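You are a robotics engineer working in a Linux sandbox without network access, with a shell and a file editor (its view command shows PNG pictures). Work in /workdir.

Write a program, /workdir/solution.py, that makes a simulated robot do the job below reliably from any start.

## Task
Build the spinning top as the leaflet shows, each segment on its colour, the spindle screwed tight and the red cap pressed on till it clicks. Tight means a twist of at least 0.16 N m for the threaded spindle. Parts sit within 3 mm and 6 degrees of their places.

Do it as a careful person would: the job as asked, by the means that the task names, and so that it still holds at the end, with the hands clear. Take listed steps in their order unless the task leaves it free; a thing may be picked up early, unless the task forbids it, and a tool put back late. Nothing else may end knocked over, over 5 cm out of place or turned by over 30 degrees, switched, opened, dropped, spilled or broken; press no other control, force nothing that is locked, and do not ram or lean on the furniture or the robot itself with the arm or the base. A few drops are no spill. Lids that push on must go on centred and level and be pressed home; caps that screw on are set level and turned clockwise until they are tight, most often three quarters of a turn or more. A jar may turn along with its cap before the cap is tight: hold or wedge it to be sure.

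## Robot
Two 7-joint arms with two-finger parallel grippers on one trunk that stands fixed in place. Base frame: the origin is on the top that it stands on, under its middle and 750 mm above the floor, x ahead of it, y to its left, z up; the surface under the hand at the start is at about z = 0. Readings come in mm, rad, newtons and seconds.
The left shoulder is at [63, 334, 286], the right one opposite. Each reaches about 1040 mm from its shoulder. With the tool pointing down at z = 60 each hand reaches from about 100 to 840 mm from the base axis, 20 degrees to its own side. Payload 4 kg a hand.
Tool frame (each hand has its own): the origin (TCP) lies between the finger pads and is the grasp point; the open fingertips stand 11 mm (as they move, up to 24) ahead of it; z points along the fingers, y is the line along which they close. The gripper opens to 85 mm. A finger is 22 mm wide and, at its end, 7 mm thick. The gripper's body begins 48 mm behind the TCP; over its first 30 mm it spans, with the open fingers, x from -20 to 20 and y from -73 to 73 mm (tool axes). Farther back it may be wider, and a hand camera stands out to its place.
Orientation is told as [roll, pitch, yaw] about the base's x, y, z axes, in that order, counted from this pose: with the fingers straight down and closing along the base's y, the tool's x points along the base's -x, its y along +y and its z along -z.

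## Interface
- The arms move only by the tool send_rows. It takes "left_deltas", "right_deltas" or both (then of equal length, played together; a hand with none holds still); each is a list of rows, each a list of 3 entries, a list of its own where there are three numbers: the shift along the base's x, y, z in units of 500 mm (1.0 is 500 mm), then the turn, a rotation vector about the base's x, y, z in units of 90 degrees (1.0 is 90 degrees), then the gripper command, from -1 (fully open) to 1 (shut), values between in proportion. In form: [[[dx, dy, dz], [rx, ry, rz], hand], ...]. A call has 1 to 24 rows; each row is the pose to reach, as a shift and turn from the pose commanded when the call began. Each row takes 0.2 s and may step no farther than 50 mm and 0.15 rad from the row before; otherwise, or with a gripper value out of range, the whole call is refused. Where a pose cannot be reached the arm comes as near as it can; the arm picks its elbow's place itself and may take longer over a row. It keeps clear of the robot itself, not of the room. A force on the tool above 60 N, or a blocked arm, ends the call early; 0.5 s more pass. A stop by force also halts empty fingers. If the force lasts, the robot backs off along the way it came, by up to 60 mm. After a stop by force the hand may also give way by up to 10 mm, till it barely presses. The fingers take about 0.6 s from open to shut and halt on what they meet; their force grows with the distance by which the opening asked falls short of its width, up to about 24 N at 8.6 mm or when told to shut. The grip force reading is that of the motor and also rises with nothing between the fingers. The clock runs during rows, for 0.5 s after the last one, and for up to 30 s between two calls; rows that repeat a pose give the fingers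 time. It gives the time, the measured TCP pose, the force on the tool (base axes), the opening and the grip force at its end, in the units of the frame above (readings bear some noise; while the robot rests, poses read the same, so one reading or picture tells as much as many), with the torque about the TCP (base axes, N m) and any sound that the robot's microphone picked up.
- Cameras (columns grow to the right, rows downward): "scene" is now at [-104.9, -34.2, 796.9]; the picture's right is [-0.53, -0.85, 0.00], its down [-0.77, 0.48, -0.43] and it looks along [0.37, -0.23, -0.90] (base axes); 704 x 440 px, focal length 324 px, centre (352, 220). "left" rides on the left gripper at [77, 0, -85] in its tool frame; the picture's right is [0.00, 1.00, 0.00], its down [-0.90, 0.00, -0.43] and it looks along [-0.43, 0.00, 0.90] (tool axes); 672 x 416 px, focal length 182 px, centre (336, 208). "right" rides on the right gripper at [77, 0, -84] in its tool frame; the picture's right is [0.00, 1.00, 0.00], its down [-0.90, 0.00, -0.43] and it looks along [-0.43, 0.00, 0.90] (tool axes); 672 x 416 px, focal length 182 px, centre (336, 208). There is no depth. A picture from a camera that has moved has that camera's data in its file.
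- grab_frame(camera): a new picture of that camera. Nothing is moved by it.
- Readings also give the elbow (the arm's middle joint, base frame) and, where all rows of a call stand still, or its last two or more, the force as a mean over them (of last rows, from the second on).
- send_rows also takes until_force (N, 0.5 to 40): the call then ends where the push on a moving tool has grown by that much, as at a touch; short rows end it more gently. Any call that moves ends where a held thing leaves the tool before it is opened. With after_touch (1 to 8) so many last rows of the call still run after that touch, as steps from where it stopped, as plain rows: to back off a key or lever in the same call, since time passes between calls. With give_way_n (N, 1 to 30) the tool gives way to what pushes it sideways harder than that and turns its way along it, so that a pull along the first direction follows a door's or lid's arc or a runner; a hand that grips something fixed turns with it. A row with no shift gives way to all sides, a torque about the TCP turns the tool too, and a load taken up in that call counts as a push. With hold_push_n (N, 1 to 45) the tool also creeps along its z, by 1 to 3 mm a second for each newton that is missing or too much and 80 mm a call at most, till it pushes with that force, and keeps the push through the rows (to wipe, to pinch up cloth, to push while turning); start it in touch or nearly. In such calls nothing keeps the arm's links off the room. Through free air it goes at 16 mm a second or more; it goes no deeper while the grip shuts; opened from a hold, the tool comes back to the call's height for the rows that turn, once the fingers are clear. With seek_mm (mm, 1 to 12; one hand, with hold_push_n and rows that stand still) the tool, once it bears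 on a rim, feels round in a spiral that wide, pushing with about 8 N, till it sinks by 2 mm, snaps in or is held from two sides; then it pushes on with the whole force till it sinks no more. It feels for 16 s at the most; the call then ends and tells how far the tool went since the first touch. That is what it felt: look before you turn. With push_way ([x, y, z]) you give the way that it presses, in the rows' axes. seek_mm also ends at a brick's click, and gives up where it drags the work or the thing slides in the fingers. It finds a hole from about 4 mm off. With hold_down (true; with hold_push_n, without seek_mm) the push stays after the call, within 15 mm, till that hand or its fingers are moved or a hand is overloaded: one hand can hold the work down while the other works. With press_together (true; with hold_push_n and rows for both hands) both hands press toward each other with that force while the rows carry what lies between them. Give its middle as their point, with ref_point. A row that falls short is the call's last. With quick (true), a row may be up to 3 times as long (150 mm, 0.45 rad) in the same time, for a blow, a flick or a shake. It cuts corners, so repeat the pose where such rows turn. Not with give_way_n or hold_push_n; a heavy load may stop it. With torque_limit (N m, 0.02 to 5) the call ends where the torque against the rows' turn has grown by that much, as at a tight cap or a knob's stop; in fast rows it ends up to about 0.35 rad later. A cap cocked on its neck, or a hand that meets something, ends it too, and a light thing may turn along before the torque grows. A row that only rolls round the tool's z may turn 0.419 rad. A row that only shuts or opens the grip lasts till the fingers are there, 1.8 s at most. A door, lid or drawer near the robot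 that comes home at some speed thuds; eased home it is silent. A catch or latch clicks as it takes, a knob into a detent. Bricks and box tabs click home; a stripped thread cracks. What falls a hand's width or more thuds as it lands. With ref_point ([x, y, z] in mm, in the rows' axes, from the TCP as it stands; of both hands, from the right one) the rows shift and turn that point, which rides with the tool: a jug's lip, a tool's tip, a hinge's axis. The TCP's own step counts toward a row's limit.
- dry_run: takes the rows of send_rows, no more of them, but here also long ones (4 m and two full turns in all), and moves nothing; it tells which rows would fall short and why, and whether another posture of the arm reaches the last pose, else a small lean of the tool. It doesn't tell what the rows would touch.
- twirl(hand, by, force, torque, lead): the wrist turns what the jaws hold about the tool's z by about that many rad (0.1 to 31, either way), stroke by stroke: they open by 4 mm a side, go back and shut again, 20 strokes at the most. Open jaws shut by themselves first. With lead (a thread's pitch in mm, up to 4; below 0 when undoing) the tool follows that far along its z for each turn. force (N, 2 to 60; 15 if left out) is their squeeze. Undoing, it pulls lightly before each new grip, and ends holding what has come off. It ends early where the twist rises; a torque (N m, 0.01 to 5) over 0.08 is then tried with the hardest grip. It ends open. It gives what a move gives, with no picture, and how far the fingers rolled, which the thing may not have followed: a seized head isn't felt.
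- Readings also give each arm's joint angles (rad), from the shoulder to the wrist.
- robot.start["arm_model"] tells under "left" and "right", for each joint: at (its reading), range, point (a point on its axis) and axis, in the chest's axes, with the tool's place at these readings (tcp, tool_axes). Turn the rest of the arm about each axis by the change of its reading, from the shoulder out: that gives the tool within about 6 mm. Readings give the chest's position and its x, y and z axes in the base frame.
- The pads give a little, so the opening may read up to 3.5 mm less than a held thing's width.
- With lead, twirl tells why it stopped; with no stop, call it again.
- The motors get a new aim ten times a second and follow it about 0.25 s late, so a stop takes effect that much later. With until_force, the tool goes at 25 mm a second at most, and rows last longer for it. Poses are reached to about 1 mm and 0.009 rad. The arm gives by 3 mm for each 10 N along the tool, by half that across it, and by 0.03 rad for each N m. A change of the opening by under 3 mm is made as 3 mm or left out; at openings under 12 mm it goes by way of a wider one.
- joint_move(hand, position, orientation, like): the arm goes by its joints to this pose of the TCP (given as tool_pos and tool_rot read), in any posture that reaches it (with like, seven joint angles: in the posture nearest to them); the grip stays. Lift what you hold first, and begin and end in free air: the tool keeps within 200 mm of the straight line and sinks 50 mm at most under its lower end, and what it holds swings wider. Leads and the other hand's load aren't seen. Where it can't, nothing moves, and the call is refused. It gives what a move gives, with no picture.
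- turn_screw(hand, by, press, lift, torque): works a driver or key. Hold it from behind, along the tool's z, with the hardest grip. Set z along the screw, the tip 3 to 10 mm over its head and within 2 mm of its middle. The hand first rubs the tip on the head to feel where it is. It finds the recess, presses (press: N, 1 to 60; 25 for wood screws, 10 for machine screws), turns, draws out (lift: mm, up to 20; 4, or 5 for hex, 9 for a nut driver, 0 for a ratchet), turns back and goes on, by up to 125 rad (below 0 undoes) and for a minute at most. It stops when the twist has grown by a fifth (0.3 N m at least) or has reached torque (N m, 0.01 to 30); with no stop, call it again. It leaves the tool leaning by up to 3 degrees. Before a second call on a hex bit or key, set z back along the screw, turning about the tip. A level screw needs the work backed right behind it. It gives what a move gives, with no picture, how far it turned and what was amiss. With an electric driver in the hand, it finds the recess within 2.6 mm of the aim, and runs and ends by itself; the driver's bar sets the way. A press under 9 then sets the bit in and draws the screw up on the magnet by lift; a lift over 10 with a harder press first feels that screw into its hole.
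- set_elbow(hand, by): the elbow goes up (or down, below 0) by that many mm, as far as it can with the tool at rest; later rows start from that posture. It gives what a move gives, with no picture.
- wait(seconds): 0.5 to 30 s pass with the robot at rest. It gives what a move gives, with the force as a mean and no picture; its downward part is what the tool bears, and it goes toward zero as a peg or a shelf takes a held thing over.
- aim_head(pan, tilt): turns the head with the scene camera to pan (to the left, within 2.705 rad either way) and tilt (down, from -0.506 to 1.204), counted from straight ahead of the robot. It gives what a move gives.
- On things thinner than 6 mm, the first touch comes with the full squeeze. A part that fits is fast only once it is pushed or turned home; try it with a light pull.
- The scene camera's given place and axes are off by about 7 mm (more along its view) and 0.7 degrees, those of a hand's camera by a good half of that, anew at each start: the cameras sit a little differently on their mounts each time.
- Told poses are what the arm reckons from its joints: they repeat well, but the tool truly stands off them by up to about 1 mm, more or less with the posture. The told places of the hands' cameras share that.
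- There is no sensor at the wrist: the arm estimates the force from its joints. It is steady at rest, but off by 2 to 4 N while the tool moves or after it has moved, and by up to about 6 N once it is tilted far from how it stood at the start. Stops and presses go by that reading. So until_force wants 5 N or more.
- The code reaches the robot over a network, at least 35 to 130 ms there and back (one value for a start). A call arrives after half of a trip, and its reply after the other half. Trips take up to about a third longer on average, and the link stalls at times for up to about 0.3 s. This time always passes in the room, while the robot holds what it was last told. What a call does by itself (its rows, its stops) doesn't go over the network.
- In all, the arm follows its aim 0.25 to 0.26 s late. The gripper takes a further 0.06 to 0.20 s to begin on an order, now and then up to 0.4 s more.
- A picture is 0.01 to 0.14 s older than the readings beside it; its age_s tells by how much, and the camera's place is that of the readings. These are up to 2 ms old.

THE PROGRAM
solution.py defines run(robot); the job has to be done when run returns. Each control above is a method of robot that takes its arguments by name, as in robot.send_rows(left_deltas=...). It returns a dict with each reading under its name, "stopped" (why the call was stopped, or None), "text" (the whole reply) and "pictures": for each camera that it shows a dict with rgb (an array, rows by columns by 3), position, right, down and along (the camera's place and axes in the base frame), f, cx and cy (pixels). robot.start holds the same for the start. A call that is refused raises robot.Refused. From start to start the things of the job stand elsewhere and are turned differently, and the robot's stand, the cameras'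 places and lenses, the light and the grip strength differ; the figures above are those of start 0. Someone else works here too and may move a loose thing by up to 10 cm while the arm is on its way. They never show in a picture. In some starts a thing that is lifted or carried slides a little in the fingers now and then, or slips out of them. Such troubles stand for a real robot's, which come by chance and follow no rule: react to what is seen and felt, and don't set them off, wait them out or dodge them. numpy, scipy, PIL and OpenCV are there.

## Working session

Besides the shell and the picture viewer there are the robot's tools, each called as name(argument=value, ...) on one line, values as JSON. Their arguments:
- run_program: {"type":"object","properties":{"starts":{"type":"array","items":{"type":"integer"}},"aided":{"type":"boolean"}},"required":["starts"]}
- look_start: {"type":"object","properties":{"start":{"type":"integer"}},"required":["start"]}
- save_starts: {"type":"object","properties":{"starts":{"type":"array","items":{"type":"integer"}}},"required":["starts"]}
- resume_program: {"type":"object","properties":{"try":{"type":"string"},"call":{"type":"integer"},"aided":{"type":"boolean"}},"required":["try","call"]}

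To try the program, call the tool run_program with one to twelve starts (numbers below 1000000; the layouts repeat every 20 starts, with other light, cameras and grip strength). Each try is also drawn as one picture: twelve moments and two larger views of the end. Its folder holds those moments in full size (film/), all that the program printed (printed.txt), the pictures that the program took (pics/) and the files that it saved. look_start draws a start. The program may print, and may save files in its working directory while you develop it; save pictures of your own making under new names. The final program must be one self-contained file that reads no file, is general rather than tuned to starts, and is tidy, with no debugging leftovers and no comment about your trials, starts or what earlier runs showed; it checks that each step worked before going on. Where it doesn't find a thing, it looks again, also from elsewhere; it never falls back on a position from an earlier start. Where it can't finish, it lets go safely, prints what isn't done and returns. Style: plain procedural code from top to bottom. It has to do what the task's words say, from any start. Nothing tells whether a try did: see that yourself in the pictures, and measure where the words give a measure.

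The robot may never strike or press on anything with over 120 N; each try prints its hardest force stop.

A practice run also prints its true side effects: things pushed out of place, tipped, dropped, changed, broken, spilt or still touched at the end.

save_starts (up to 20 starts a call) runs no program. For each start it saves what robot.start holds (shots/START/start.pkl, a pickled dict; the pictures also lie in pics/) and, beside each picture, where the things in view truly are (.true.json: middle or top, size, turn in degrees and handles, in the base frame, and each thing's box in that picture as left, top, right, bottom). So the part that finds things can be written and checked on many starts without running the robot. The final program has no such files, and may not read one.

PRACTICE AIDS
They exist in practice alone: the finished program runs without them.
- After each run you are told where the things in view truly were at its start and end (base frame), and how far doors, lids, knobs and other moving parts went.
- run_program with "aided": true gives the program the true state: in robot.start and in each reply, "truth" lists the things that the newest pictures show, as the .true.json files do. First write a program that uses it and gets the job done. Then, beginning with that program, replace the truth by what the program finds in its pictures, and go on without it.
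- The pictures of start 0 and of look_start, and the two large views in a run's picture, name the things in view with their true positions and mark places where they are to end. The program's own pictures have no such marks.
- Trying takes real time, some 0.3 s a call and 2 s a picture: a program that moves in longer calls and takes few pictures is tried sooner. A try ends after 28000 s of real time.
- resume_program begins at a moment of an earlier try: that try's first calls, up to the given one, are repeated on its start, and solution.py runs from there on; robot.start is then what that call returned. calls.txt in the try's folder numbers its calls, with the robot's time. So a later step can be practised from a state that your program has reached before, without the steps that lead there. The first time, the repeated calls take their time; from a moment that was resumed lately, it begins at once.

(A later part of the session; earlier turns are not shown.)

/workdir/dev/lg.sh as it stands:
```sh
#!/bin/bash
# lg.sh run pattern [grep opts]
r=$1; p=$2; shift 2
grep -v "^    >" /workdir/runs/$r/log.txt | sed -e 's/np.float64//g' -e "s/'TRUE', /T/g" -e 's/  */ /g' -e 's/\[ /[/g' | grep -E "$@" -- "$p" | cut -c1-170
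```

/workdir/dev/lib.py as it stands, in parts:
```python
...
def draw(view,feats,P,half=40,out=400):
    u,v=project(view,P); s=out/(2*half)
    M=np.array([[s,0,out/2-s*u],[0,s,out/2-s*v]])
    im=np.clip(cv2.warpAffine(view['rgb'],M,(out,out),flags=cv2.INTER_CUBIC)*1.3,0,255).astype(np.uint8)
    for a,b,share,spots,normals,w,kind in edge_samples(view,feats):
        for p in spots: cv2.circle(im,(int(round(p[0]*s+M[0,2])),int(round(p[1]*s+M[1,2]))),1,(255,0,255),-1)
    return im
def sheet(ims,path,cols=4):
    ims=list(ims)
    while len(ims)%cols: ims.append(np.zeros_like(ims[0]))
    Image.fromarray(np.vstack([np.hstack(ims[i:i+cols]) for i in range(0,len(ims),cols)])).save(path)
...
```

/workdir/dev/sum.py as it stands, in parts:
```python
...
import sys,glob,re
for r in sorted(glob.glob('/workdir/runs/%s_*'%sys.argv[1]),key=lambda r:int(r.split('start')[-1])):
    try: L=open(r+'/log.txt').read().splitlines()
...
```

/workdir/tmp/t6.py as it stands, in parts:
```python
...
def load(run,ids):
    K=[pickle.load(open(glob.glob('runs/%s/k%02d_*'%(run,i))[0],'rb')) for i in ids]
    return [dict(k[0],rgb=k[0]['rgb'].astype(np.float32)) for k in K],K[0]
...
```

run_program(starts=[0,1,2,3,4,5,6,7,8,9,10,11], aided=true)

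```text
start 0: the program ran to its end; ended at 421 s after 283 calls; force stops 0; side effects: none; picture: runs/028_start0/film.png
truly, at the start (base frame, mm): ballast weight middle [348.0, -49.0, 13.0], turned 8.0 degrees; colour segment middle [109.0, 35.0, 10.0], turned 129.0 degrees; colour segment middle [283.0, 63.0, 10.0], turned 38.0 degrees; colour segment middle [93.0, -158.0, 10.0], turned 132.0 degrees; dome lid middle [347.0, -358.0, 18.0], turned 121.0 degrees; grip sleeve middle [179.0, -634.0, 19.0], turned -9.0 degrees; threaded spindle middle [487.0, -425.0, 10.0], turned -148.0 degrees; end cap middle [239.0, -639.0, 11.0], turned 13.0 degrees; leaflet middle [550.0, -91.0, 133.0], turned -88.0 degrees; spinning top body middle [293.0, -190.0, 62.0], turned -90.0 degrees
truly, at the end (base frame, mm): ballast weight middle [293.0, -190.0, 68.0], turned -27.0 degrees; colour segment middle [293.0, -220.0, 74.0], turned -90.0 degrees; colour segment middle [320.0, -175.0, 74.0], turned 30.0 degrees; colour segment middle [289.0, -144.0, 84.0], turned 150.0 degrees; dome lid middle [347.0, -358.0, 18.0], turned 121.0 degrees; grip sleeve middle [179.0, -634.0, 19.0], turned -9.0 degrees; threaded spindle middle [487.0, -425.0, 10.0], turned -148.0 degrees; end cap middle [239.0, -639.0, 11.0], turned 13.0 degrees; spinning top body middle [293.0, -190.0, 62.0], turned -90.0 degrees; leaflet middle [550.0, -91.0, 133.0], turned -88.0 degrees
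Setback: the blue slipped out of the fingers
STRAY blue [{'name': 'colour segment', 'centre': [289.0, -144.0, 84.0], 'size': [38.0, 82.0, 20.0], 'yaw': 150.0, 'tilt': 0, 'foot_top_z': [74.0, 94.0]}]

start 1: the program ran to its end; ended at 310 s after 192 calls; force stops 0; side effects: none; picture: runs/028_start1/film.png
truly, at the start (base frame, mm): ballast weight middle [259.0, 285.0, 13.0], turned -94.0 degrees; colour segment middle [343.0, 124.0, 10.0], turned 68.0 degrees; colour segment middle [353.0, 206.0, 10.0], turned 100.0 degrees; colour segment middle [79.0, 75.0, 10.0], turned 80.0 degrees; dome lid middle [249.0, -194.0, 18.0], turned -48.0 degrees; grip sleeve middle [186.0, 37.0, 19.0], turned -27.0 degrees; threaded spindle middle [419.0, -372.0, 10.0], turned -29.0 degrees; end cap middle [186.0, -395.0, 11.0], turned -60.0 degrees; leaflet middle [550.0, -47.0, 133.0], turned -85.0 degrees; spinning top body middle [293.0, -40.0, 62.0], turned -90.0 degrees
truly, at the end (base frame, mm): ballast weight middle [276.0, -46.0, 72.0], turned -98.0 degrees; colour segment middle [343.0, 124.0, 10.0], turned 68.0 degrees; colour segment middle [353.0, 206.0, 10.0], turned 100.0 degrees; colour segment middle [79.0, 75.0, 10.0], turned 80.0 degrees; dome lid middle [249.0, -194.0, 18.0], turned -48.0 degrees; grip sleeve middle [186.0, 37.0, 19.0], turned -27.0 degrees; threaded spindle middle [419.0, -372.0, 10.0], turned -29.0 degrees; end cap middle [186.0, -395.0, 11.0], turned -60.0 degrees; spinning top body middle [293.0, -40.0, 62.0], turned -90.0 degrees; leaflet middle [550.0, -47.0, 133.0], turned -85.0 degrees
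Setback: the ballast slipped out of the fingers
Setback: the ballast slipped out of the fingers
STRAY ballast [{'name': 'ballast weight', 'centre': [276.0, -46.0, 72.0], 'size': [44.0, 44.0, 26.0], 'yaw': -98.0, 'tilt': 142, 'foot_top_z': [46.0, 99.0]}]

start 2: the program ran to its end; ended at 350 s after 214 calls; force stops 0; side effects: none; picture: runs/028_start2/film.png
truly, at the start (base frame, mm): ballast weight middle [387.0, 185.0, 13.0], turned -157.0 degrees; colour segment middle [422.0, 286.0, 10.0], turned 49.0 degrees; colour segment middle [185.0, 346.0, 10.0], turned -138.0 degrees; colour segment middle [62.0, 122.0, 10.0], turned -140.0 degrees; dome lid middle [338.0, -146.0, 18.0], turned -53.0 degrees; grip sleeve middle [284.0, 114.0, 19.0], turned 17.0 degrees; threaded spindle middle [106.0, -106.0, 10.0], turned 26.0 degrees; end cap middle [366.0, -344.0, 11.0], turned 107.0 degrees; spinning top body middle [293.0, 10.0, 62.0], turned -90.0 degrees; leaflet middle [537.0, -25.0, 133.0], turned -90.0 degrees
truly, at the end (base frame, mm): ballast weight middle [294.0, 31.0, 80.0], turned 116.0 degrees; colour segment middle [422.0, 286.0, 10.0], turned 49.0 degrees; colour segment middle [186.0, 354.0, 10.0], turned -138.0 degrees; colour segment middle [62.0, 122.0, 10.0], turned -140.0 degrees; dome lid middle [338.0, -146.0, 18.0], turned -53.0 degrees; grip sleeve middle [116.0, 342.0, 11.0], turned -169.0 degrees; threaded spindle middle [106.0, -106.0, 10.0], turned 26.0 degrees; end cap middle [366.0, -344.0, 11.0], turned 107.0 degrees; spinning top body middle [293.0, 10.0, 62.0], turned -90.0 degrees; leaflet middle [537.0, -25.0, 133.0], turned -90.0 degrees
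Setback: the ballast slipped out of the fingers
Setback: the ballast slipped out of the fingers
STRAY ballast [{'name': 'ballast weight', 'centre': [294.0, 31.0, 80.0], 'size': [44.0, 44.0, 26.0], 'yaw': 116.0, 'tilt': 22, 'foot_top_z': [57.0, 103.0]}]

start 3: the program ran to its end; ended at 503 s after 330 calls; force stops 0; side effects: none; picture: runs/028_start3/film.png
truly, at the start (base frame, mm): ballast weight middle [324.0, 330.0, 13.0], turned -86.0 degrees; colour segment middle [137.0, 471.0, 10.0], turned 44.0 degrees; colour segment middle [187.0, 141.0, 10.0], turned 20.0 degrees; colour segment middle [315.0, 244.0, 10.0], turned -23.0 degrees; dome lid middle [306.0, -64.0, 18.0], turned -68.0 degrees; grip sleeve middle [237.0, -177.0, 19.0], turned -92.0 degrees; threaded spindle middle [180.0, -20.0, 10.0], turned -165.0 degrees; end cap middle [171.0, -276.0, 11.0], turned 59.0 degrees; spinning top body middle [293.0, 110.0, 62.0], turned -90.0 degrees; leaflet middle [574.0, 147.0, 133.0], turned -86.0 degrees
truly, at the end (base frame, mm): ballast weight middle [317.0, 193.0, 14.0], turned -86.0 degrees; colour segment middle [137.0, 471.0, 10.0], turned 44.0 degrees; colour segment middle [187.0, 141.0, 10.0], turned 20.0 degrees; colour segment middle [315.0, 244.0, 10.0], turned -23.0 degrees; dome lid middle [306.0, -64.0, 18.0], turned -68.0 degrees; grip sleeve middle [237.0, -177.0, 19.0], turned -92.0 degrees; threaded spindle middle [180.0, -20.0, 10.0], turned -165.0 degrees; end cap middle [171.0, -276.0, 11.0], turned 59.0 degrees; wafer cone middle [387.0, -632.0, 49.0], turned -90.0 degrees; wafer rim middle [277.0, -615.0, 9.0], turned -98.0 degrees; wafer cone middle [387.0, -700.0, 49.0], turned -90.0 degrees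; wooden cone stand middle [387.0, -700.0, 33.0], turned -90.0 degrees; wafer cone middle [387.0, -768.0, 49.0], turned -90.0 degrees
Setback: the ballast slipped out of the fingers
Setback: no way to the ballast was found
Setback: no way to the ballast was found
Setback: no way to the ballast was found
Setback: no way to the ballast was found
Setback: no way to the ballast was found
Setback: no way to the ballast was found
Setback: no way to the ballast was found
Setback: no way to the ballast was found
Setback: no way to the ballast was found
Setback: no way to the ballast was found
Setback: no way to the ballast was found
Not done: ballast, red, yellow, blue, lid, spindle, sleeve, cap

start 4: the program ran to its end; ended at 232 s after 140 calls; force stops 0; side effects: none; picture: runs/028_start4/film.png
truly, at the start (base frame, mm): ballast weight middle [326.0, 278.0, 13.0], turned 11.0 degrees; colour segment middle [412.0, 384.0, 10.0], turned 122.0 degrees; colour segment middle [192.0, 333.0, 10.0], turned 115.0 degrees; colour segment middle [125.0, 121.0, 10.0], turned -114.0 degrees; dome lid middle [250.0, -51.0, 18.0], turned 117.0 degrees; grip sleeve middle [274.0, -170.0, 19.0], turned -9.0 degrees; threaded spindle middle [302.0, -301.0, 10.0], turned -143.0 degrees; end cap middle [347.0, -227.0, 11.0], turned -62.0 degrees; leaflet middle [518.0, 49.0, 133.0], turned -77.0 degrees; spinning top body middle [243.0, 110.0, 62.0], turned -90.0 degrees
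truly, at the end (base frame, mm): ballast weight middle [259.0, 119.0, 71.0], turned -163.0 degrees; colour segment middle [412.0, 384.0, 10.0], turned 122.0 degrees; colour segment middle [192.0, 333.0, 10.0], turned 115.0 degrees; colour segment middle [125.0, 121.0, 10.0], turned -114.0 degrees; dome lid middle [250.0, -51.0, 18.0], turned 117.0 degrees; grip sleeve middle [274.0, -170.0, 19.0], turned -9.0 degrees; threaded spindle middle [302.0, -301.0, 10.0], turned -143.0 degrees; end cap middle [347.0, -227.0, 11.0], turned -62.0 degrees; spinning top body middle [243.0, 110.0, 62.0], turned -90.0 degrees; leaflet middle [518.0, 49.0, 133.0], turned -77.0 degrees
Setback: the ballast slipped out of the fingers
STRAY ballast [{'name': 'ballast weight', 'centre': [259.0, 119.0, 71.0], 'size': [44.0, 44.0, 26.0], 'yaw': -163.0, 'tilt': 147, 'foot_top_z': [46.0, 95.0]}]

start 5: the program ran to its end; ended at 1856 s after 1055 calls; force stops 0; side effects: none; picture: runs/028_start5/film.png
truly, at the start (base frame, mm): ballast weight middle [379.0, 275.0, 13.0], turned -48.0 degrees; colour segment middle [249.0, 312.0, 10.0], turned -143.0 degrees; colour segment middle [405.0, 391.0, 10.0], turned -120.0 degrees; colour segment middle [263.0, 455.0, 10.0], turned -52.0 degrees; dome lid middle [373.0, -48.0, 18.0], turned -18.0 degrees; grip sleeve middle [246.0, -148.0, 19.0], turned -13.0 degrees; threaded spindle middle [160.0, 68.0, 10.0], turned -56.0 degrees; end cap middle [364.0, -172.0, 11.0], turned 160.0 degrees; spinning top body middle [293.0, 110.0, 62.0], turned -90.0 degrees; leaflet middle [576.0, 101.0, 133.0], turned -93.0 degrees
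truly, at the end (base frame, mm): ballast weight middle [292.0, 110.0, 68.0], turned 62.0 degrees; colour segment middle [293.0, 81.0, 74.0], turned -90.0 degrees; colour segment middle [319.0, 125.0, 74.0], turned 30.0 degrees; colour segment middle [267.0, 125.0, 74.0], turned 150.0 degrees; dome lid middle [293.0, 110.0, 86.0], turned -90.0 degrees; grip sleeve middle [293.0, 111.0, 139.0], turned -140.0 degrees; threaded spindle middle [293.0, 110.0, 137.0], turned 16.0 degrees; end cap middle [293.0, 110.0, 172.0], turned 128.0 degrees; wafer cone middle [387.0, -632.0, 49.0], turned -90.0 degrees; wafer rim middle [277.0, -615.0, 9.0], turned -98.0 degrees; wafer cone middle [387.0, -700.0, 49.0], turned -90.0 degrees; wooden cone stand middle [387.0, -700.0, 33.0], turned -90.0 degrees; wafer cone middle [387.0, -768.0, 49.0], turned -90.0 degrees
Setback: the sleeve slipped out of the fingers
Setback: the cap slipped out of the fingers
Setback: the cap slipped out of the fingers
Setback: the cap slipped out of the fingers
Setback: the cap slipped out of the fingers
Setback: the cap slipped out of the fingers
Setback: the left arm fell short
Setback: the cap slipped out of the fingers
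The top is built.

start 6: the program ran to its end; ended at 456 s after 297 calls; force stops 0; side effects: none; picture: runs/028_start6/film.png
truly, at the start (base frame, mm): ballast weight middle [170.0, 300.0, 13.0], turned 121.0 degrees; colour segment middle [329.0, 473.0, 10.0], turned 143.0 degrees; colour segment middle [95.0, 197.0, 10.0], turned -172.0 degrees; colour segment middle [298.0, 255.0, 10.0], turned 95.0 degrees; dome lid middle [528.0, -287.0, 18.0], turned -90.0 degrees; grip sleeve middle [325.0, -168.0, 19.0], turned -144.0 degrees; threaded spindle middle [219.0, -21.0, 10.0], turned 111.0 degrees; end cap middle [246.0, -141.0, 11.0], turned -32.0 degrees; leaflet middle [518.0, 162.0, 133.0], turned -79.0 degrees; spinning top body middle [293.0, 60.0, 62.0], turned -90.0 degrees
truly, at the end (base frame, mm): ballast weight middle [293.0, 60.0, 68.0], turned -122.0 degrees; colour segment middle [293.0, 29.0, 74.0], turned -90.0 degrees; colour segment middle [319.0, 75.0, 74.0], turned 30.0 degrees; colour segment middle [267.0, 75.0, 74.0], turned 150.0 degrees; dome lid middle [307.0, 32.0, 89.0], turned -20.0 degrees; grip sleeve middle [325.0, -168.0, 19.0], turned -144.0 degrees; threaded spindle middle [219.0, -21.0, 10.0], turned 111.0 degrees; end cap middle [246.0, -141.0, 11.0], turned -32.0 degrees; spinning top body middle [293.0, 60.0, 62.0], turned -90.0 degrees; leaflet middle [518.0, 162.0, 133.0], turned -79.0 degrees
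Setback: the lid slipped out of the fingers
STRAY lid [{'name': 'dome lid', 'centre': [307.0, 32.0, 89.0], 'size': [114.0, 99.0, 36.0], 'yaw': -20.0, 'tilt': 48, 'foot_top_z': [22.0, 156.0]}]

start 7: the program ran to its end; ended at 439 s after 259 calls; force stops 0; side effects: none; picture: runs/028_start7/film.png
truly, at the start (base frame, mm): ballast weight middle [273.0, 209.0, 13.0], turned -172.0 degrees; colour segment middle [173.0, 201.0, 10.0], turned -148.0 degrees; colour segment middle [275.0, 311.0, 10.0], turned 57.0 degrees; colour segment middle [225.0, 419.0, 10.0], turned 60.0 degrees; dome lid middle [129.0, -113.0, 18.0], turned 115.0 degrees; grip sleeve middle [257.0, -250.0, 19.0], turned 111.0 degrees; threaded spindle middle [346.0, -83.0, 10.0], turned -22.0 degrees; end cap middle [148.0, -309.0, 11.0], turned 69.0 degrees; leaflet middle [516.0, 62.0, 133.0], turned -89.0 degrees; spinning top body middle [243.0, 60.0, 62.0], turned -90.0 degrees
truly, at the end (base frame, mm): ballast weight middle [243.0, 60.0, 68.0], turned 50.0 degrees; colour segment middle [243.0, 30.0, 74.0], turned -90.0 degrees; colour segment middle [286.0, 42.0, 84.0], turned 30.0 degrees; colour segment middle [225.0, 419.0, 10.0], turned 60.0 degrees; dome lid middle [129.0, -113.0, 18.0], turned 115.0 degrees; grip sleeve middle [257.0, -250.0, 19.0], turned 111.0 degrees; threaded spindle middle [346.0, -83.0, 10.0], turned -22.0 degrees; end cap middle [148.0, -309.0, 11.0], turned 69.0 degrees; spinning top body middle [243.0, 60.0, 62.0], turned -90.0 degrees; leaflet middle [516.0, 62.0, 133.0], turned -89.0 degrees
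Setback: the red slipped out of the fingers
Setback: the yellow slipped out of the fingers
STRAY yellow [{'name': 'colour segment', 'centre': [286.0, 42.0, 84.0], 'size': [38.0, 82.0, 20.0], 'yaw': 30.0, 'tilt': 0, 'foot_top_z': [74.0, 94.0]}]

start 8: the program crashed; ended at 821 s after 513 calls; force stops 0; side effects: none; picture: runs/028_start8/film.png
truly, at the start (base frame, mm): ballast weight middle [174.0, 323.0, 13.0], turned -120.0 degrees; colour segment middle [314.0, 362.0, 10.0], turned -135.0 degrees; colour segment middle [259.0, -27.0, 10.0], turned -140.0 degrees; dome lid middle [65.0, -170.0, 18.0], turned -84.0 degrees; grip sleeve middle [209.0, 49.0, 19.0], turned -123.0 degrees; threaded spindle middle [307.0, -180.0, 10.0], turned -56.0 degrees; end cap middle [288.0, -251.0, 11.0], turned 5.0 degrees; leaflet middle [495.0, 187.0, 133.0], turned -94.0 degrees; spinning top body middle [243.0, 160.0, 62.0], turned -90.0 degrees
truly, at the end (base frame, mm): ballast weight middle [242.0, 160.0, 68.0], turned 0.0 degrees; colour segment middle [243.0, 129.0, 74.0], turned -90.0 degrees; colour segment middle [269.0, 176.0, 74.0], turned 30.0 degrees; colour segment middle [265.0, 67.0, 14.0], turned -2.0 degrees; dome lid middle [65.0, -170.0, 18.0], turned -84.0 degrees; grip sleeve middle [209.0, 49.0, 19.0], turned -123.0 degrees; threaded spindle middle [307.0, -180.0, 10.0], turned -56.0 degrees; end cap middle [288.0, -251.0, 11.0], turned 5.0 degrees; spinning top body middle [243.0, 160.0, 62.0], turned -90.0 degrees; leaflet middle [495.0, 187.0, 133.0], turned -94.0 degrees
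Setback: the yellow slipped out of the fingers
Setback: the blue slipped out of the fingers
Setback: the blue slipped out of the fingers
Setback: the blue slipped out of the fingers
Traceback (most recent call last):
  File "solution.py", line 1836, in run
    if persist(12, mount_part, name, then=withdraw): continue  # DEV
       ~~~~~~~^^^^^^^^^^^^^^^^^^^^^^^^^^^^^^^^^^^^^
  File "solution.py", line 1738, in persist
    step(*arguments)
    ~~~~^^^^^^^^^^^^
  File "solution.py", line 1698, in mount_part
    hand, z = fetch(name), LANDING_Z[name]
              ~~~~~^^^^^^
  File "solution.py", line 1684, in fetch
    hand, held, release = take(name)
                          ~~~~^^^^^^
  File "solution.py", line 1452, in take
    hand, turn, pitch, release = come_over(name)
                                 ~~~~~~~~~^^^^^^
  File "solution.py", line 1418, in come_over
    for hand, turn, pitch, release in grasp_plans(name, place):
                                      ~~~~~~~~~~~^^^^^^^^^^^^^
  File "solution.py", line 1046, in grasp_plans
    if release is None or spare_places(hand, name, held, raised(pose, 40), release, width):
                          ~~~~~~~~~~~~^^^^^^^^^^^^^^^^^^^^^^^^^^^^^^^^^^^^^^^^^^^^^^^^^^^^
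  File "solution.py", line 1030, in spare_places
    nexts = grasp_options(name, set_down(name, pose_frame(pose) @ held), onward=True)
  File "solution.py", line 971, in grasp_options
    costs = column_costs(hand, poses, grip_of(name, place)[0] + SPARE, (name,))
  File "solution.py", line 827, in column_costs
    return np.max([pose_costs(hand, raised(np.array(poses), by), opening, skip, load) for by in heights], axis=0)
                                    ~~~~~~^^^^^^^^^^^^^^^^^^^^^
  File "solution.py", line 700, in raised
    return pose + (0, 0, by, 0, 0)
           ~~~~~^~~~~~~~~~~~~~~~~~
ValueError: operands could not be broadcast together with shapes (0,) (5,)

start 9: the program ran to its end; ended at 864 s after 576 calls; force stops 0; side effects: none; picture: runs/028_start9/film.png
truly, at the start (base frame, mm): ballast weight middle [65.0, 133.0, 13.0], turned 54.0 degrees; colour segment middle [164.0, 82.0, 10.0], turned -86.0 degrees; colour segment middle [305.0, 254.0, 10.0], turned 103.0 degrees; colour segment middle [486.0, 245.0, 10.0], turned -118.0 degrees; dome lid middle [164.0, -134.0, 18.0], turned -147.0 degrees; grip sleeve middle [361.0, -269.0, 19.0], turned -37.0 degrees; threaded spindle middle [291.0, -120.0, 10.0], turned 138.0 degrees; end cap middle [306.0, -257.0, 11.0], turned -91.0 degrees; leaflet middle [566.0, -28.0, 133.0], turned -90.0 degrees; spinning top body middle [293.0, 10.0, 62.0], turned -90.0 degrees
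truly, at the end (base frame, mm): ballast weight middle [293.0, 10.0, 68.0], turned -72.0 degrees; colour segment middle [266.0, -140.0, 14.0], turned -174.0 degrees; colour segment middle [305.0, 254.0, 10.0], turned 103.0 degrees; colour segment middle [486.0, 245.0, 10.0], turned -118.0 degrees; dome lid middle [164.0, -134.0, 18.0], turned -147.0 degrees; grip sleeve middle [361.0, -269.0, 19.0], turned -37.0 degrees; threaded spindle middle [294.0, -126.0, 10.0], turned 162.0 degrees; end cap middle [306.0, -257.0, 11.0], turned -91.0 degrees; wafer cone middle [387.0, -732.0, 49.0], turned -90.0 degrees; wafer rim middle [277.0, -715.0, 9.0], turned -98.0 degrees; wafer cone middle [387.0, -800.0, 49.0], turned -90.0 degrees
Setback: the red slipped out of the fingers
Setback: the red is not where it was seen
Setback: the red is not to be seen
Setback: no way to the red was found
Setback: no way to the red was found
Setback: no way to the red was found
Setback: no way to the red was found
Setback: no way to the red was found
Setback: the red is not where it was seen
Setback: the red is not to be seen
Setback: the red is not where it was seen
Setback: the red is not to be seen
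Not done: red, yellow, blue, lid, spindle, sleeve, cap

start 10: the program ran to its end; ended at 1073 s after 576 calls; force stops 0; side effects: none; picture: runs/028_start10/film.png
truly, at the start (base frame, mm): ballast weight middle [22.0, 174.0, 13.0], turned 8.0 degrees; colour segment middle [259.0, 217.0, 10.0], turned -3.0 degrees; colour segment middle [132.0, 235.0, 10.0], turned -70.0 degrees; colour segment middle [203.0, 102.0, 10.0], turned -90.0 degrees; dome lid middle [264.0, -422.0, 18.0], turned -169.0 degrees; grip sleeve middle [-68.0, -240.0, 19.0], turned 8.0 degrees; threaded spindle middle [102.0, -126.0, 10.0], turned -97.0 degrees; end cap middle [184.0, -286.0, 11.0], turned 52.0 degrees; leaflet middle [418.0, 40.0, 133.0], turned -96.0 degrees; spinning top body middle [143.0, 10.0, 62.0], turned -90.0 degrees
truly, at the end (base frame, mm): ballast weight middle [143.0, 10.0, 68.0], turned 91.0 degrees; colour segment middle [144.0, -20.0, 74.0], turned -89.0 degrees; colour segment middle [169.0, 26.0, 74.0], turned 30.0 degrees; colour segment middle [118.0, 25.0, 74.0], turned 150.0 degrees; dome lid middle [143.0, 10.0, 86.0], turned 90.0 degrees; grip sleeve middle [144.0, 10.0, 139.0], turned 118.0 degrees; threaded spindle middle [143.0, 10.0, 137.0], turned 82.0 degrees; end cap middle [183.0, 26.0, 100.0], turned -129.0 degrees; spinning top body middle [143.0, 10.0, 62.0], turned -90.0 degrees; leaflet middle [418.0, 40.0, 133.0], turned -96.0 degrees
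Setback: the ballast slipped out of the fingers
Setback: there is no free spot for the spindle
Setback: the cap slipped out of the fingers
STRAY cap [{'name': 'end cap', 'centre': [183.0, 26.0, 100.0], 'size': [26.0, 26.0, 21.0], 'yaw': -129.0, 'tilt': 180, 'foot_top_z': [90.0, 111.0]}]

start 11: the program ran to its end; ended at 1186 s after 631 calls; force stops 0; side effects: none; picture: runs/028_start11/film.png
truly, at the start (base frame, mm): ballast weight middle [389.0, -21.0, 13.0], turned 178.0 degrees; colour segment middle [203.0, 286.0, 10.0], turned -56.0 degrees; colour segment middle [211.0, 130.0, 10.0], turned -167.0 degrees; colour segment middle [306.0, 61.0, 10.0], turned 171.0 degrees; dome lid middle [48.0, -180.0, 18.0], turned 140.0 degrees; grip sleeve middle [309.0, -280.0, 19.0], turned -6.0 degrees; threaded spindle middle [372.0, -342.0, 10.0], turned -106.0 degrees; end cap middle [395.0, -121.0, 11.0], turned -117.0 degrees; leaflet middle [547.0, -87.0, 133.0], turned -86.0 degrees; spinning top body middle [293.0, -90.0, 62.0], turned -90.0 degrees
truly, at the end (base frame, mm): ballast weight middle [294.0, -89.0, 68.0], turned -142.0 degrees; colour segment middle [293.0, -119.0, 74.0], turned -90.0 degrees; colour segment middle [318.0, -74.0, 74.0], turned 30.0 degrees; colour segment middle [268.0, -74.0, 74.0], turned 150.0 degrees; dome lid middle [293.0, -90.0, 86.0], turned -90.0 degrees; grip sleeve middle [293.0, -90.0, 139.0], turned 117.0 degrees; threaded spindle middle [293.0, -90.0, 137.0], turned -101.0 degrees; end cap middle [320.0, -157.0, 14.0], turned -78.0 degrees
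Setback: the spindle's nut is not between the fingers
Setback: the cap slipped out of the fingers
Setback: no way to the cap was found
Setback: no way to the cap was found
Setback: no way to the cap was found
Setback: no way to the cap was found
Setback: no way to the cap was found
Setback: no way to the cap was found
Setback: no way to the cap was found
Setback: no way to the cap was found
Setback: no way to the cap was found
Setback: no way to the cap was found
Setback: no way to the cap was found
Not done: cap
```

```bash
cd /workdir; cat dev/kept.py | head -40; cat dev/lib.py; ls runs/028_start1/*stray* | head -20
```

```text
exec(open('/workdir/dev/lib.py').read())
# kept.py <run glob e.g. 010_start12> <regex> half size
run=sys.argv[1]; pat=sys.argv[2] if len(sys.argv)>2 else ''; half=int(sys.argv[3]) if len(sys.argv)>3 else 75; size=int(sys.argv[4]) if len(sys.argv)>4 else 300
import re
ims=[]
for r in run.split(','):
  for f in sorted(glob.glob(f'runs/{r}/k*.pkl')):
    if not re.search(pat,f.split('/')[-1]): continue
    v,n,p,b=pickle.load(open(f,'rb')); v['rgb']=v['rgb'].astype(np.float32)
    if 'after' in f and p[2,3]<1: p=frame(UP*SEAT_Z[n])@p
    im=draw(v,part_features(n,p),middle_of(n,p),half,size); cv2.putText(im,f.split('/')[-2][2:]+' '+f.split('/')[-1][:-4],(4,14),0,.4,(255,255,0)); ims.append(im)
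print(len(ims))
sheet(ims[:40],'tmp/a.png',max(1,1400//size))
import sys,json,pickle,time,glob
exec(''.join(open(f'/workdir/src/{n}.py').read() for n in('a_geometry','b_vision','c_plan','d_motion','e_job')))
np.set_printoptions(precision=2,suppress=True,linewidth=200)
from PIL import Image
def draw(view,feats,P,half=40,out=400):
    u,v=project(view,P); s=out/(2*half)
    M=np.array([[s,0,out/2-s*u],[0,s,out/2-s*v]])
    im=np.clip(cv2.warpAffine(view['rgb'],M,(out,out),flags=cv2.INTER_CUBIC)*1.3,0,255).astype(np.uint8)
    for a,b,share,spots,normals,w,kind in edge_samples(view,feats):
        for p in spots: cv2.circle(im,(int(round(p[0]*s+M[0,2])),int(round(p[1]*s+M[1,2]))),1,(255,0,255),-1)
    return im
def sheet(ims,path,cols=4):
    ims=list(ims)
    while len(ims)%cols: ims.append(np.zeros_like(ims[0]))
    Image.fromarray(np.vstack([np.hstack(ims[i:i+cols]) for i in range(0,len(ims),cols)])).save(path)
def pic_view(path,mount=np.zeros(6)):
    j=json.load(open(path.replace('.png','.json'))); rgb=np.array(Image.open(path).convert('RGB')).astype(np.float32)
    told=frame(j['position'],np.stack([j[k] for k in('right','down','along')],1))
    cam=path.split('_')[-1][:-4]
    return mounted({'rgb':rgb,'told':told,'f':j['f'],'camera':cam,'centre':np.array([j['cx'],j['cy']])-.5,'arms':[],'fingers':[]},np.array(mount,float))

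def offline(s):
    d=pickle.load(open(f'/workdir/shots/{s}/start.pkl','rb')); job.clear()
    job.update({'reading':d,'arm model':d['arm_model'],'mount':{c:np.zeros(6) for c in('scene','left','right')},'body':{},'top':116})
    job['camera in tool']={h:np.linalg.inv(tool_frame(h))@told_frame(d['pictures'][h]) for h in HANDS}
    return d
runs/028_start1/k13_ballast_strayleft44.pkl
runs/028_start1/k14_ballast_strayleft44.pkl
runs/028_start1/k15_ballast_strayleft44.pkl
runs/028_start1/k16_ballast_strayleft90.pkl
runs/028_start1/k17_ballast_strayleft90.pkl
runs/028_start1/k18_ballast_strayleft90.pkl
runs/028_start1/k19_ballast_strayright44.pkl
runs/028_start1/k20_ballast_strayright44.pkl
runs/028_start1/k21_ballast_strayright44.pkl
runs/028_start1/k22_ballast_strayright90.pkl
runs/028_start1/k23_ballast_strayright90.pkl
runs/028_start1/k24_ballast_strayright90.pkl
```

```bash
cd /workdir; cat > dev/strays.py <<'E'
exec(open('/workdir/dev/lib.py').read())
import re
ims=[]
for r in sorted(glob.glob('runs/%s_*'%sys.argv[1])):
  for f in sorted(glob.glob(r+'/k*stray'+sys.argv[2]+'.pkl')):
    v,n,p,b=pickle.load(open(f,'rb')); v['rgb']=v['rgb'].astype(np.float32)
    im=draw(v,[],b['body'][v['camera']][:3,3]+(0,0,75),85,350); cv2.putText(im,f.split('/')[-2][2:]+' '+f.split('/')[-1][:-4],(4,14),0,.4,(255,255,0)); ims.append(im)
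sheet(ims[int(sys.argv[3]):int(sys.argv[4])],'tmp/a.png',3)
E
python3 dev/strays.py 028 left44 0 12; cp tmp/a.png tmp/b.png; python3 dev/strays.py 028 left44 12 24
```

```text
(no output)
```

View /workdir/tmp/b.png

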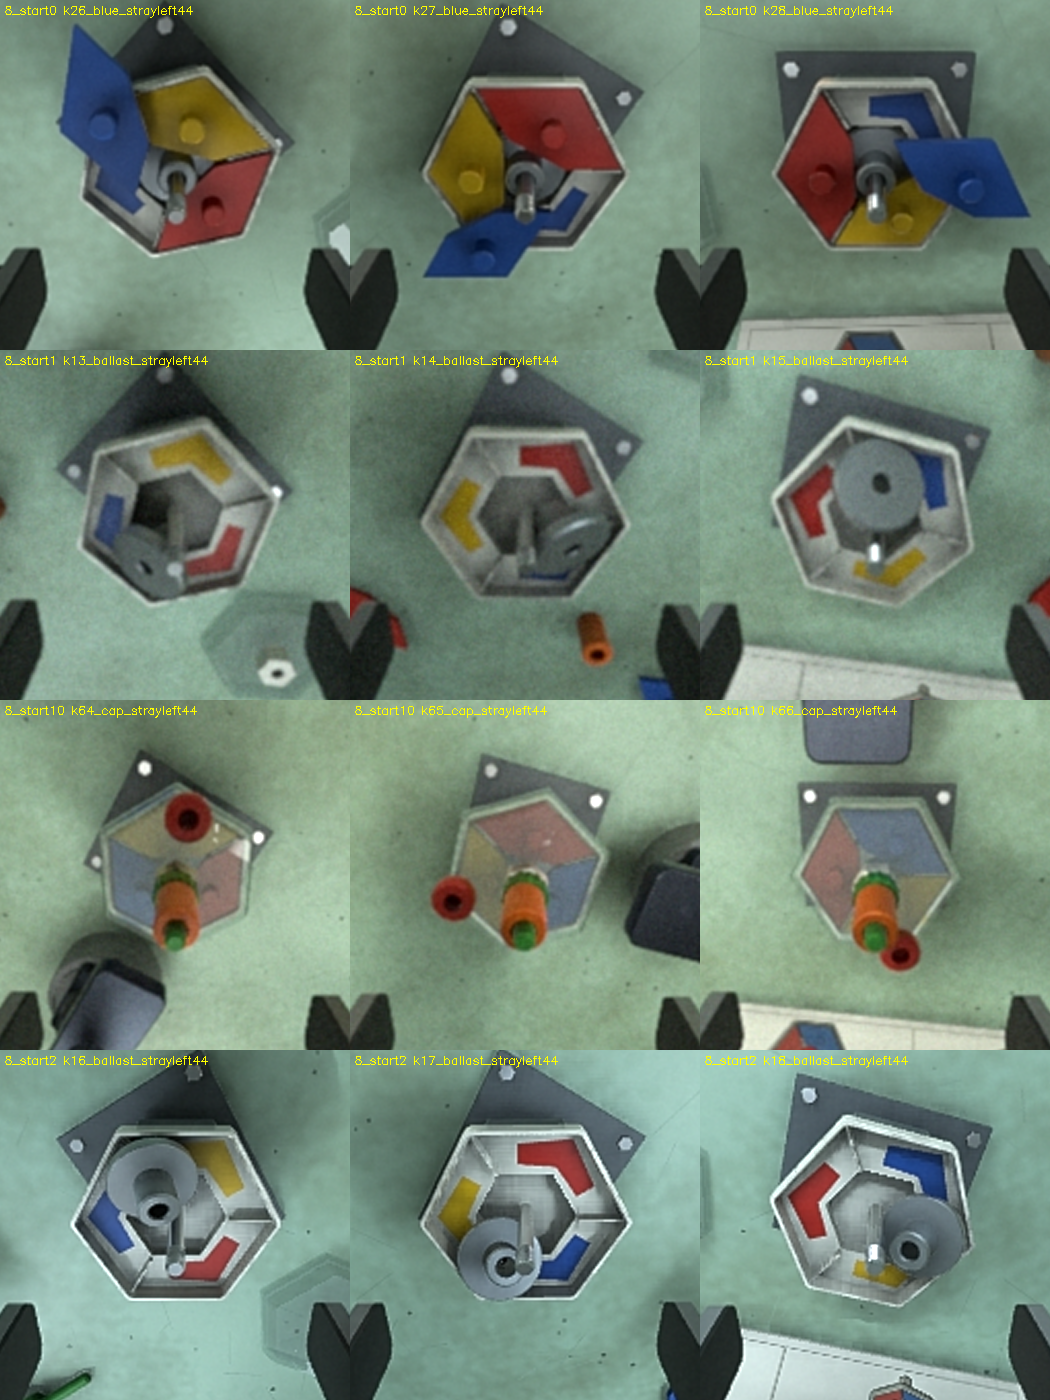

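View /workdir/tmp/a.png

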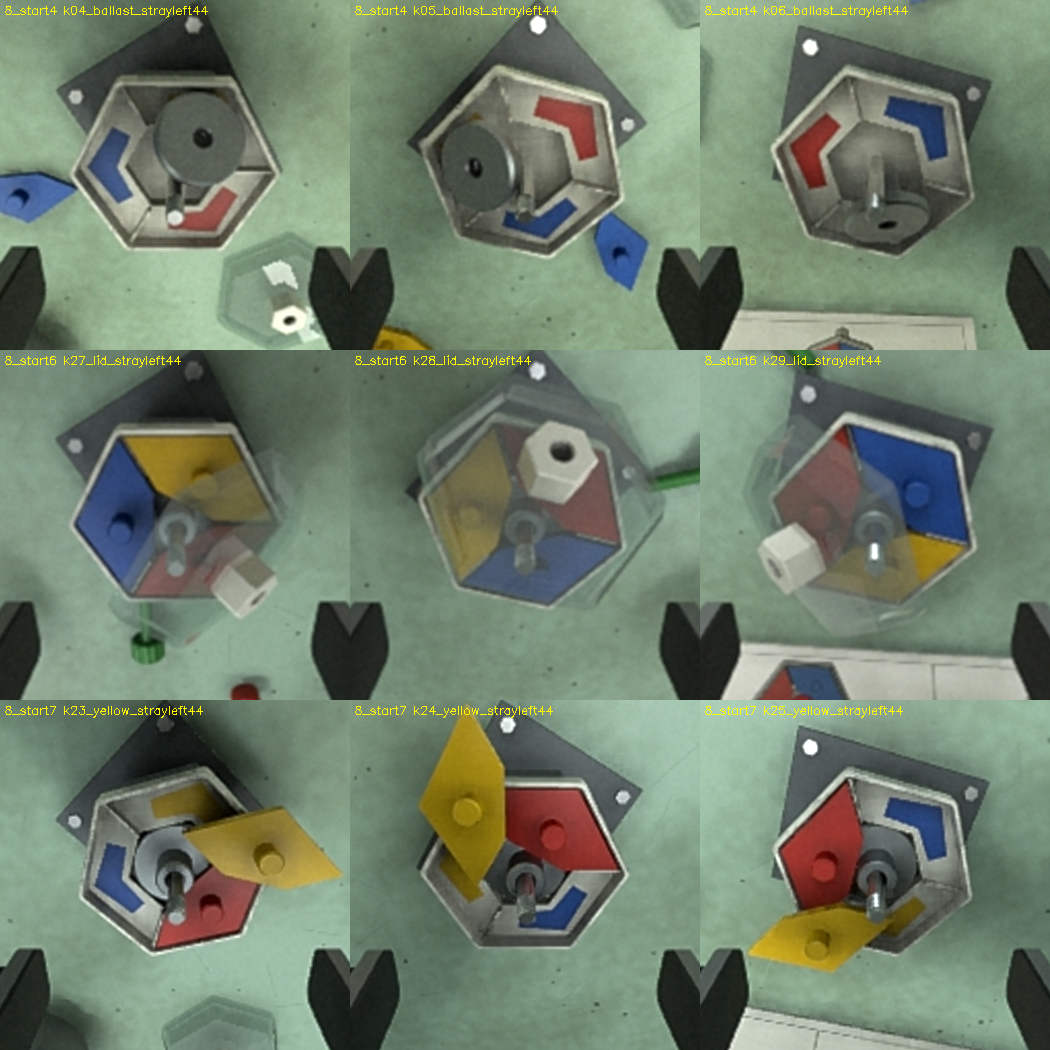

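```bash
cd /workdir; dev/lg.sh 028_start11 '.' | sed -n '/plan spindle right 0 0 fit/,/plan sleeve/p' | cut -c1-210 | head -50; grep "    >" runs/028_start11/log.txt | grep twirl; for s in 3 8 9 11; do dev/lg.sh 028_start$s 'rests' | tail -1; done; dev/lg.sh 028_start5 'fell short' -B6
```

```text
    > twirl [('fingers rolled', 16.93), ('strokes', 6)] 454.1
    > twirl [('fingers rolled', 16.93), ('strokes', 6)] 536.6
    > twirl [('fingers rolled', 5.428), ('strokes', 5)] 602.6
    > twirl [('fingers rolled', 0.401), ('strokes', 2)] 664.5
    > twirl [('fingers rolled', 0.506), ('strokes', 2)] 679.7
 rests [('t weight', [317.0, 193.0, 14.0], -86.0, 123)]
 rests [(' segment', [243.0, 129.0, 74.0], -90.0, 0), (' segment', [269.0, 176.0, 74.0], 30.0, 0), (' segment', [265.0, 67.0, 14.0], -2.0, 129)]
 rests [(' segment', [266.0, -140.0, 14.0], -174.0, 19), (' segment', [305.0, 254.0, 10.0], 103.0, 0), (' segment', [486.0, 245.0, 10.0], -118.0, 0)]
 rests [('end cap', [320.0, -157.0, 14.0], -78.0, 26)]
 closer [-0.12 -0.22] 0.63 (T[329.0, 287.0, 13.0], 106.0, 90)
 gripped 25.6 22.8 [0.8 -0.6 2.4]
 held [-6.63 -0.16 22.2 ] 0.14 (T[-0.9, 0.5, 0.3], 90, 90.1)
 aside [353.85 -81.34 23.25 3.93 1.05]
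 hold 25.6 0.12 0.90 [-2.8 0. 1.6] [0. 0. 0.] 1667.8 (T[-0.6, 0.5, 0.3], 0, 10.1) SLID
 down [-0.15 0.64 -1.75] [2.5 1.7 2.8] False
SETBACK the left arm fell short 1673.5
```

```bash
cd /workdir; dev/lg.sh 028_start11 '.' | sed -n '/plan spindle/,/plan sleeve/p' | cut -c1-230 | tail -32; grep "  twirl" runs/028_start11/log.txt; dev/lg.sh 028_start5 'fell short' -A3
```

```text
plan spindle right 180 -30 70 [371.91, -352.69, 28.71, 1.66, -0.52]
 measure spindle 1 [([368.45, -308.83, 15.64], -84, 100, 1.19), ([368.44, -308.83, 15.64], -84, 100, 1.19)] 327.7 (T[372.0, -342.0, 10.0], -106.0, 100)
 closer [-0.09 1.1 ] 0.91 (T[372.0, -342.0, 10.0], -106.0, 100)
 gripped 9.9 21.2 [1.2 -0.1 1.7]
 held [-31.07 0.01 32.84] 0.75 (T[0.9, -0.6, -0.6], 100, 142.9)
 aside [382.45 -584.99 40.48 0.52 1.22]
 hold 9.9 1.00 1.00 [0.5 0. -0.2] [0. 0. 0.] 345.6 (T[0.8, -0.6, -0.6], 0, -172.9) 
 down [0.25 -0.71 -0.88] [-1.4 -0.3 3.3] False
plan spindle right 150 0 fit [365.19, -595.86, 27.52, -0.0, 0.0]
 measure spindle 1 [([365.53, -595.55, 0.0], 6, 0, 1.25), ([365.53, -595.55, 0.0], -150, 0, 1.25)] 358.7 (T[365.0, -596.0, 33.0], 37.0, 0)
 closer [-0.07 0.19] 1.0 (T[365.0, -596.0, 33.0], 37.0, 0)
 gripped 26.9 21.2 [-1. -0.3 -0.1]
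 held [-0.39 0.16 27.1 ] 0.9 (T[0.5, -0.1, 0.0], 0, -172.9)
 hold 26.9 0.89 0.84 [0. 0.2 -0.1] [0. 0. 0.] 383.4 (T[-0.1, 0.5, 0.0], 0, -172.9) 
 over [-0.36 0.24 19.99] 385.5
 down [293.09 -89.88 111.1 ] [-0.4 1.3 1.8] and): the force on the tool changed by as muc 26.9 387.5
 start [293. -89.5 138.2 -2.11 0. ] [0.272, 0.4, -0.684, 2.103, 0.374, 0.752, -0.157]
 twirl None 16.9 [292.7 -89.1 136.4 -0.18 -0.01] [1.778, 0.85, 1.6, 2.152, -0.923, 1.21, -3.058] [(27.0, 142.0), (-94.0, 63.0)]
 twirl None 16.9 [293.2 -90.2 133.4 -0.18 0. ] [1.752, 0.805, 1.552, 2.164, -0.92, 1.164, -3.054] [(138.0, 139.0), (-95.0, 63.0)]
 twirl the grip shut on nothing 5.4 [291.2 -88.2 139.1 -1.61 -0.01] [1.539, 0.426, 0.958, 2.135, -0.463, 0.812, 1.234] [(-98.0, 146.0), (-87.0, 74.0)]
SETBACK the spindle's nut is not between the fingers 602.6
 away [array([291.2 , -88.2 , 139.1 , -1.61, -0.01])] 602.6
 rests [(' spindle', [293.0, -90.0, 137.0], -101.0, 0)]
 after [-0.06 0.21 103.83] 0.97 (T[293.0, -90.0, 137.0], -101.0, 0)
 colour 0.77
 start [292.6 -90.5 130.3 -3.93 -0. ] [1.058, 0.593, -0.007, 1.648, 0.005, 0.906, -0.278]
 twirl the twist at the wrist rose to the torque asked for 0.4 [292.4 -89.5 134.1 -4.47 0.01] [0.965, 0.588, -0.157, 1.655, 0.122, 0.901, 0.162] [(-101.0, 137.0), (-90.0,
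 twirl the twist at the wrist rose to the torque asked for 0.5 [292.6 -89.6 132.9 -4.48 0.01] [0.949, 0.592, -0.175, 1.656, 0.126, 0.897, 0.164] [(-105.0, 138.0), (-94.0,
 after [0.05 0.49 103.65] 1.0 (T[293.0, -90.0, 138.0], -105.0, 0)
 colour 0.8
search ['sleeve'] {'sleeve': [310.0, -281.0], 'cap': [394.0, -122.0]}
plan sleeve left 0 0 fit [309.87, -280.96, 38.25, -0.05, 0.0]
  twirl None 16.9 [292.7  -89.1  136.4   -0.18  -0.01] [1.778, 0.85, 1.6, 2.152, -0.923, 1.21, -3.058] [(27.0, 142.0), (-94.0, 63.0)]
  twirl None 16.9 [293.2  -90.2  133.4   -0.18   0.  ] [1.752, 0.805, 1.552, 2.164, -0.92, 1.164, -3.054] [(138.0, 139.0), (-95.0, 63.0)]
  twirl the grip shut on nothing 5.4 [291.2  -88.2  139.1   -1.61  -0.01] [1.539, 0.426, 0.958, 2.135, -0.463, 0.812, 1.234] [(-98.0, 146.0), (-87.0, 74.0)]
  twirl the twist at the wrist rose to the torque asked for 0.4 [292.4  -89.5  134.1   -4.47   0.01] [0.965, 0.588, -0.157, 1.655, 0.122, 0.901, 0.162] [(-101.0, 137.0), (-90.0, 62.0)]
  twirl the twist at the wrist rose to the torque asked for 0.5 [292.6  -89.6  132.9   -4.48   0.01] [0.949, 0.592, -0.175, 1.656, 0.126, 0.897, 0.164] [(-105.0, 138.0), (-94.0, 63.0)]
SETBACK the left arm fell short 1673.5
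 away [array([340.9 , -93.1 , 31. , -2.36, 1.05])] 1673.5
 rests [('end cap', [364.0, -70.0, 11.0], 56.0, 0)]
search ['cap'] {'cap': [366.0, -64.0]}
```

```bash
cd /workdir; grep -n -A8 -B3 "twirl" runs/028_start11/calls.txt | cut -c1-200 | sed -n 20,60p; ls runs/028_start11/pics | wc -l; ls runs/028_start11/pics | grep png | sed -n 40,70p | tr '\n' ' '
```

```text
276-276 602.7 s grab_frame
277-277 603.7 s send_rows
278-278 605.3 s send_rows
279-279 605.4 s dry_run
280-280 608.5 s send_rows
281-281 611.4 s set_elbow
282-282 614.4 s send_rows
283-283 616.6 s joint_move
--
305-305 645.6 s send_rows
306-306 650.4 s send_rows
307-307 651.3 s send_rows
308:308 664.5 s twirl
309-309 664.6 s grab_frame
310-310 666.4 s send_rows
311:311 679.7 s twirl
312-312 679.7 s grab_frame
313-313 681.3 s send_rows
314-314 681.4 s grab_frame
315-315 681.5 s dry_run
316-316 684.5 s send_rows
317-317 687.0 s send_rows
318-318 687.1 s grab_frame
319-319 688.6 s send_rows
264
233_left.png 240_left.png 246_scene.png 250_right.png 252_right.png 256_right.png 264_right.png 275_right.png 277_right.png 282_right.png 292_right.png 298_right.png 308_right.png 315_right.png 323_scene.png 324_scene.png 329_left.png 334_left.png 338_left.png 349_left.png 352_left.png 354_left.png 359_scene.png 365_left.png 367_left.png 372_left.png 381_left.png 389_left.png 394_scene.png 399_right.png 401_right.png 
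```

```bash
cd /workdir; ls runs/028_start11/pics | grep png | tr '\n' ' ' | cut -c1-1500; sed -n 262,277p runs/028_start11/calls.txt
```

```text
000_left.png 000_right.png 000_scene.png 001_scene.png 008_scene.png 014_left.png 020_left.png 027_left.png 039_right.png 045_right.png 051_right.png 059_scene.png 066_right.png 069_right.png 072_right.png 078_right.png 090_right.png 096_scene.png 106_right.png 109_right.png 118_right.png 126_right.png 134_right.png 141_scene.png 149_right.png 151_right.png 155_right.png 163_right.png 173_right.png 179_scene.png 184_left.png 186_left.png 193_left.png 198_left.png 205_left.png 209_scene.png 216_left.png 219_left.png 225_left.png 233_left.png 240_left.png 246_scene.png 250_right.png 252_right.png 256_right.png 264_right.png 275_right.png 277_right.png 282_right.png 292_right.png 298_right.png 308_right.png 315_right.png 323_scene.png 324_scene.png 329_left.png 334_left.png 338_left.png 349_left.png 352_left.png 354_left.png 359_scene.png 365_left.png 367_left.png 372_left.png 381_left.png 389_left.png 394_scene.png 399_right.png 401_right.png 407_right.png 417_scene.png 418_scene.png 423_left.png 428_left.png 434_left.png 438_scene.png 443_right.png 448_right.png 452_right.png 458_scene.png 459_scene.png 464_right.png 469_right.png 473_right.png 479_scene.png 480_scene.png 485_right.png 490_right.png 494_right.png 500_scene.png 501_scene.png 506_right.png 511_right.png 515_right.png 521_scene.png 522_scene.png 527_right.png 532_right.png 538_right.png 545_scene.png 546_scene.png 551_right.png 556_right.png 560_right.png 566_scene.png 567_scene.png 572_right.png 577_right.png 58
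262 457.5 s send_rows
263 460.3 s set_elbow
264 463.6 s send_rows
265 466.8 s send_rows
266 467.6 s send_rows
267 468.4 s send_rows
268 469.1 s send_rows
269 536.6 s twirl
270 536.7 s grab_frame
271 540.1 s send_rows
272 542.6 s set_elbow
273 546.0 s send_rows
274 549.1 s send_rows
275 602.6 s twirl
276 602.7 s grab_frame
277 603.7 s send_rows
```

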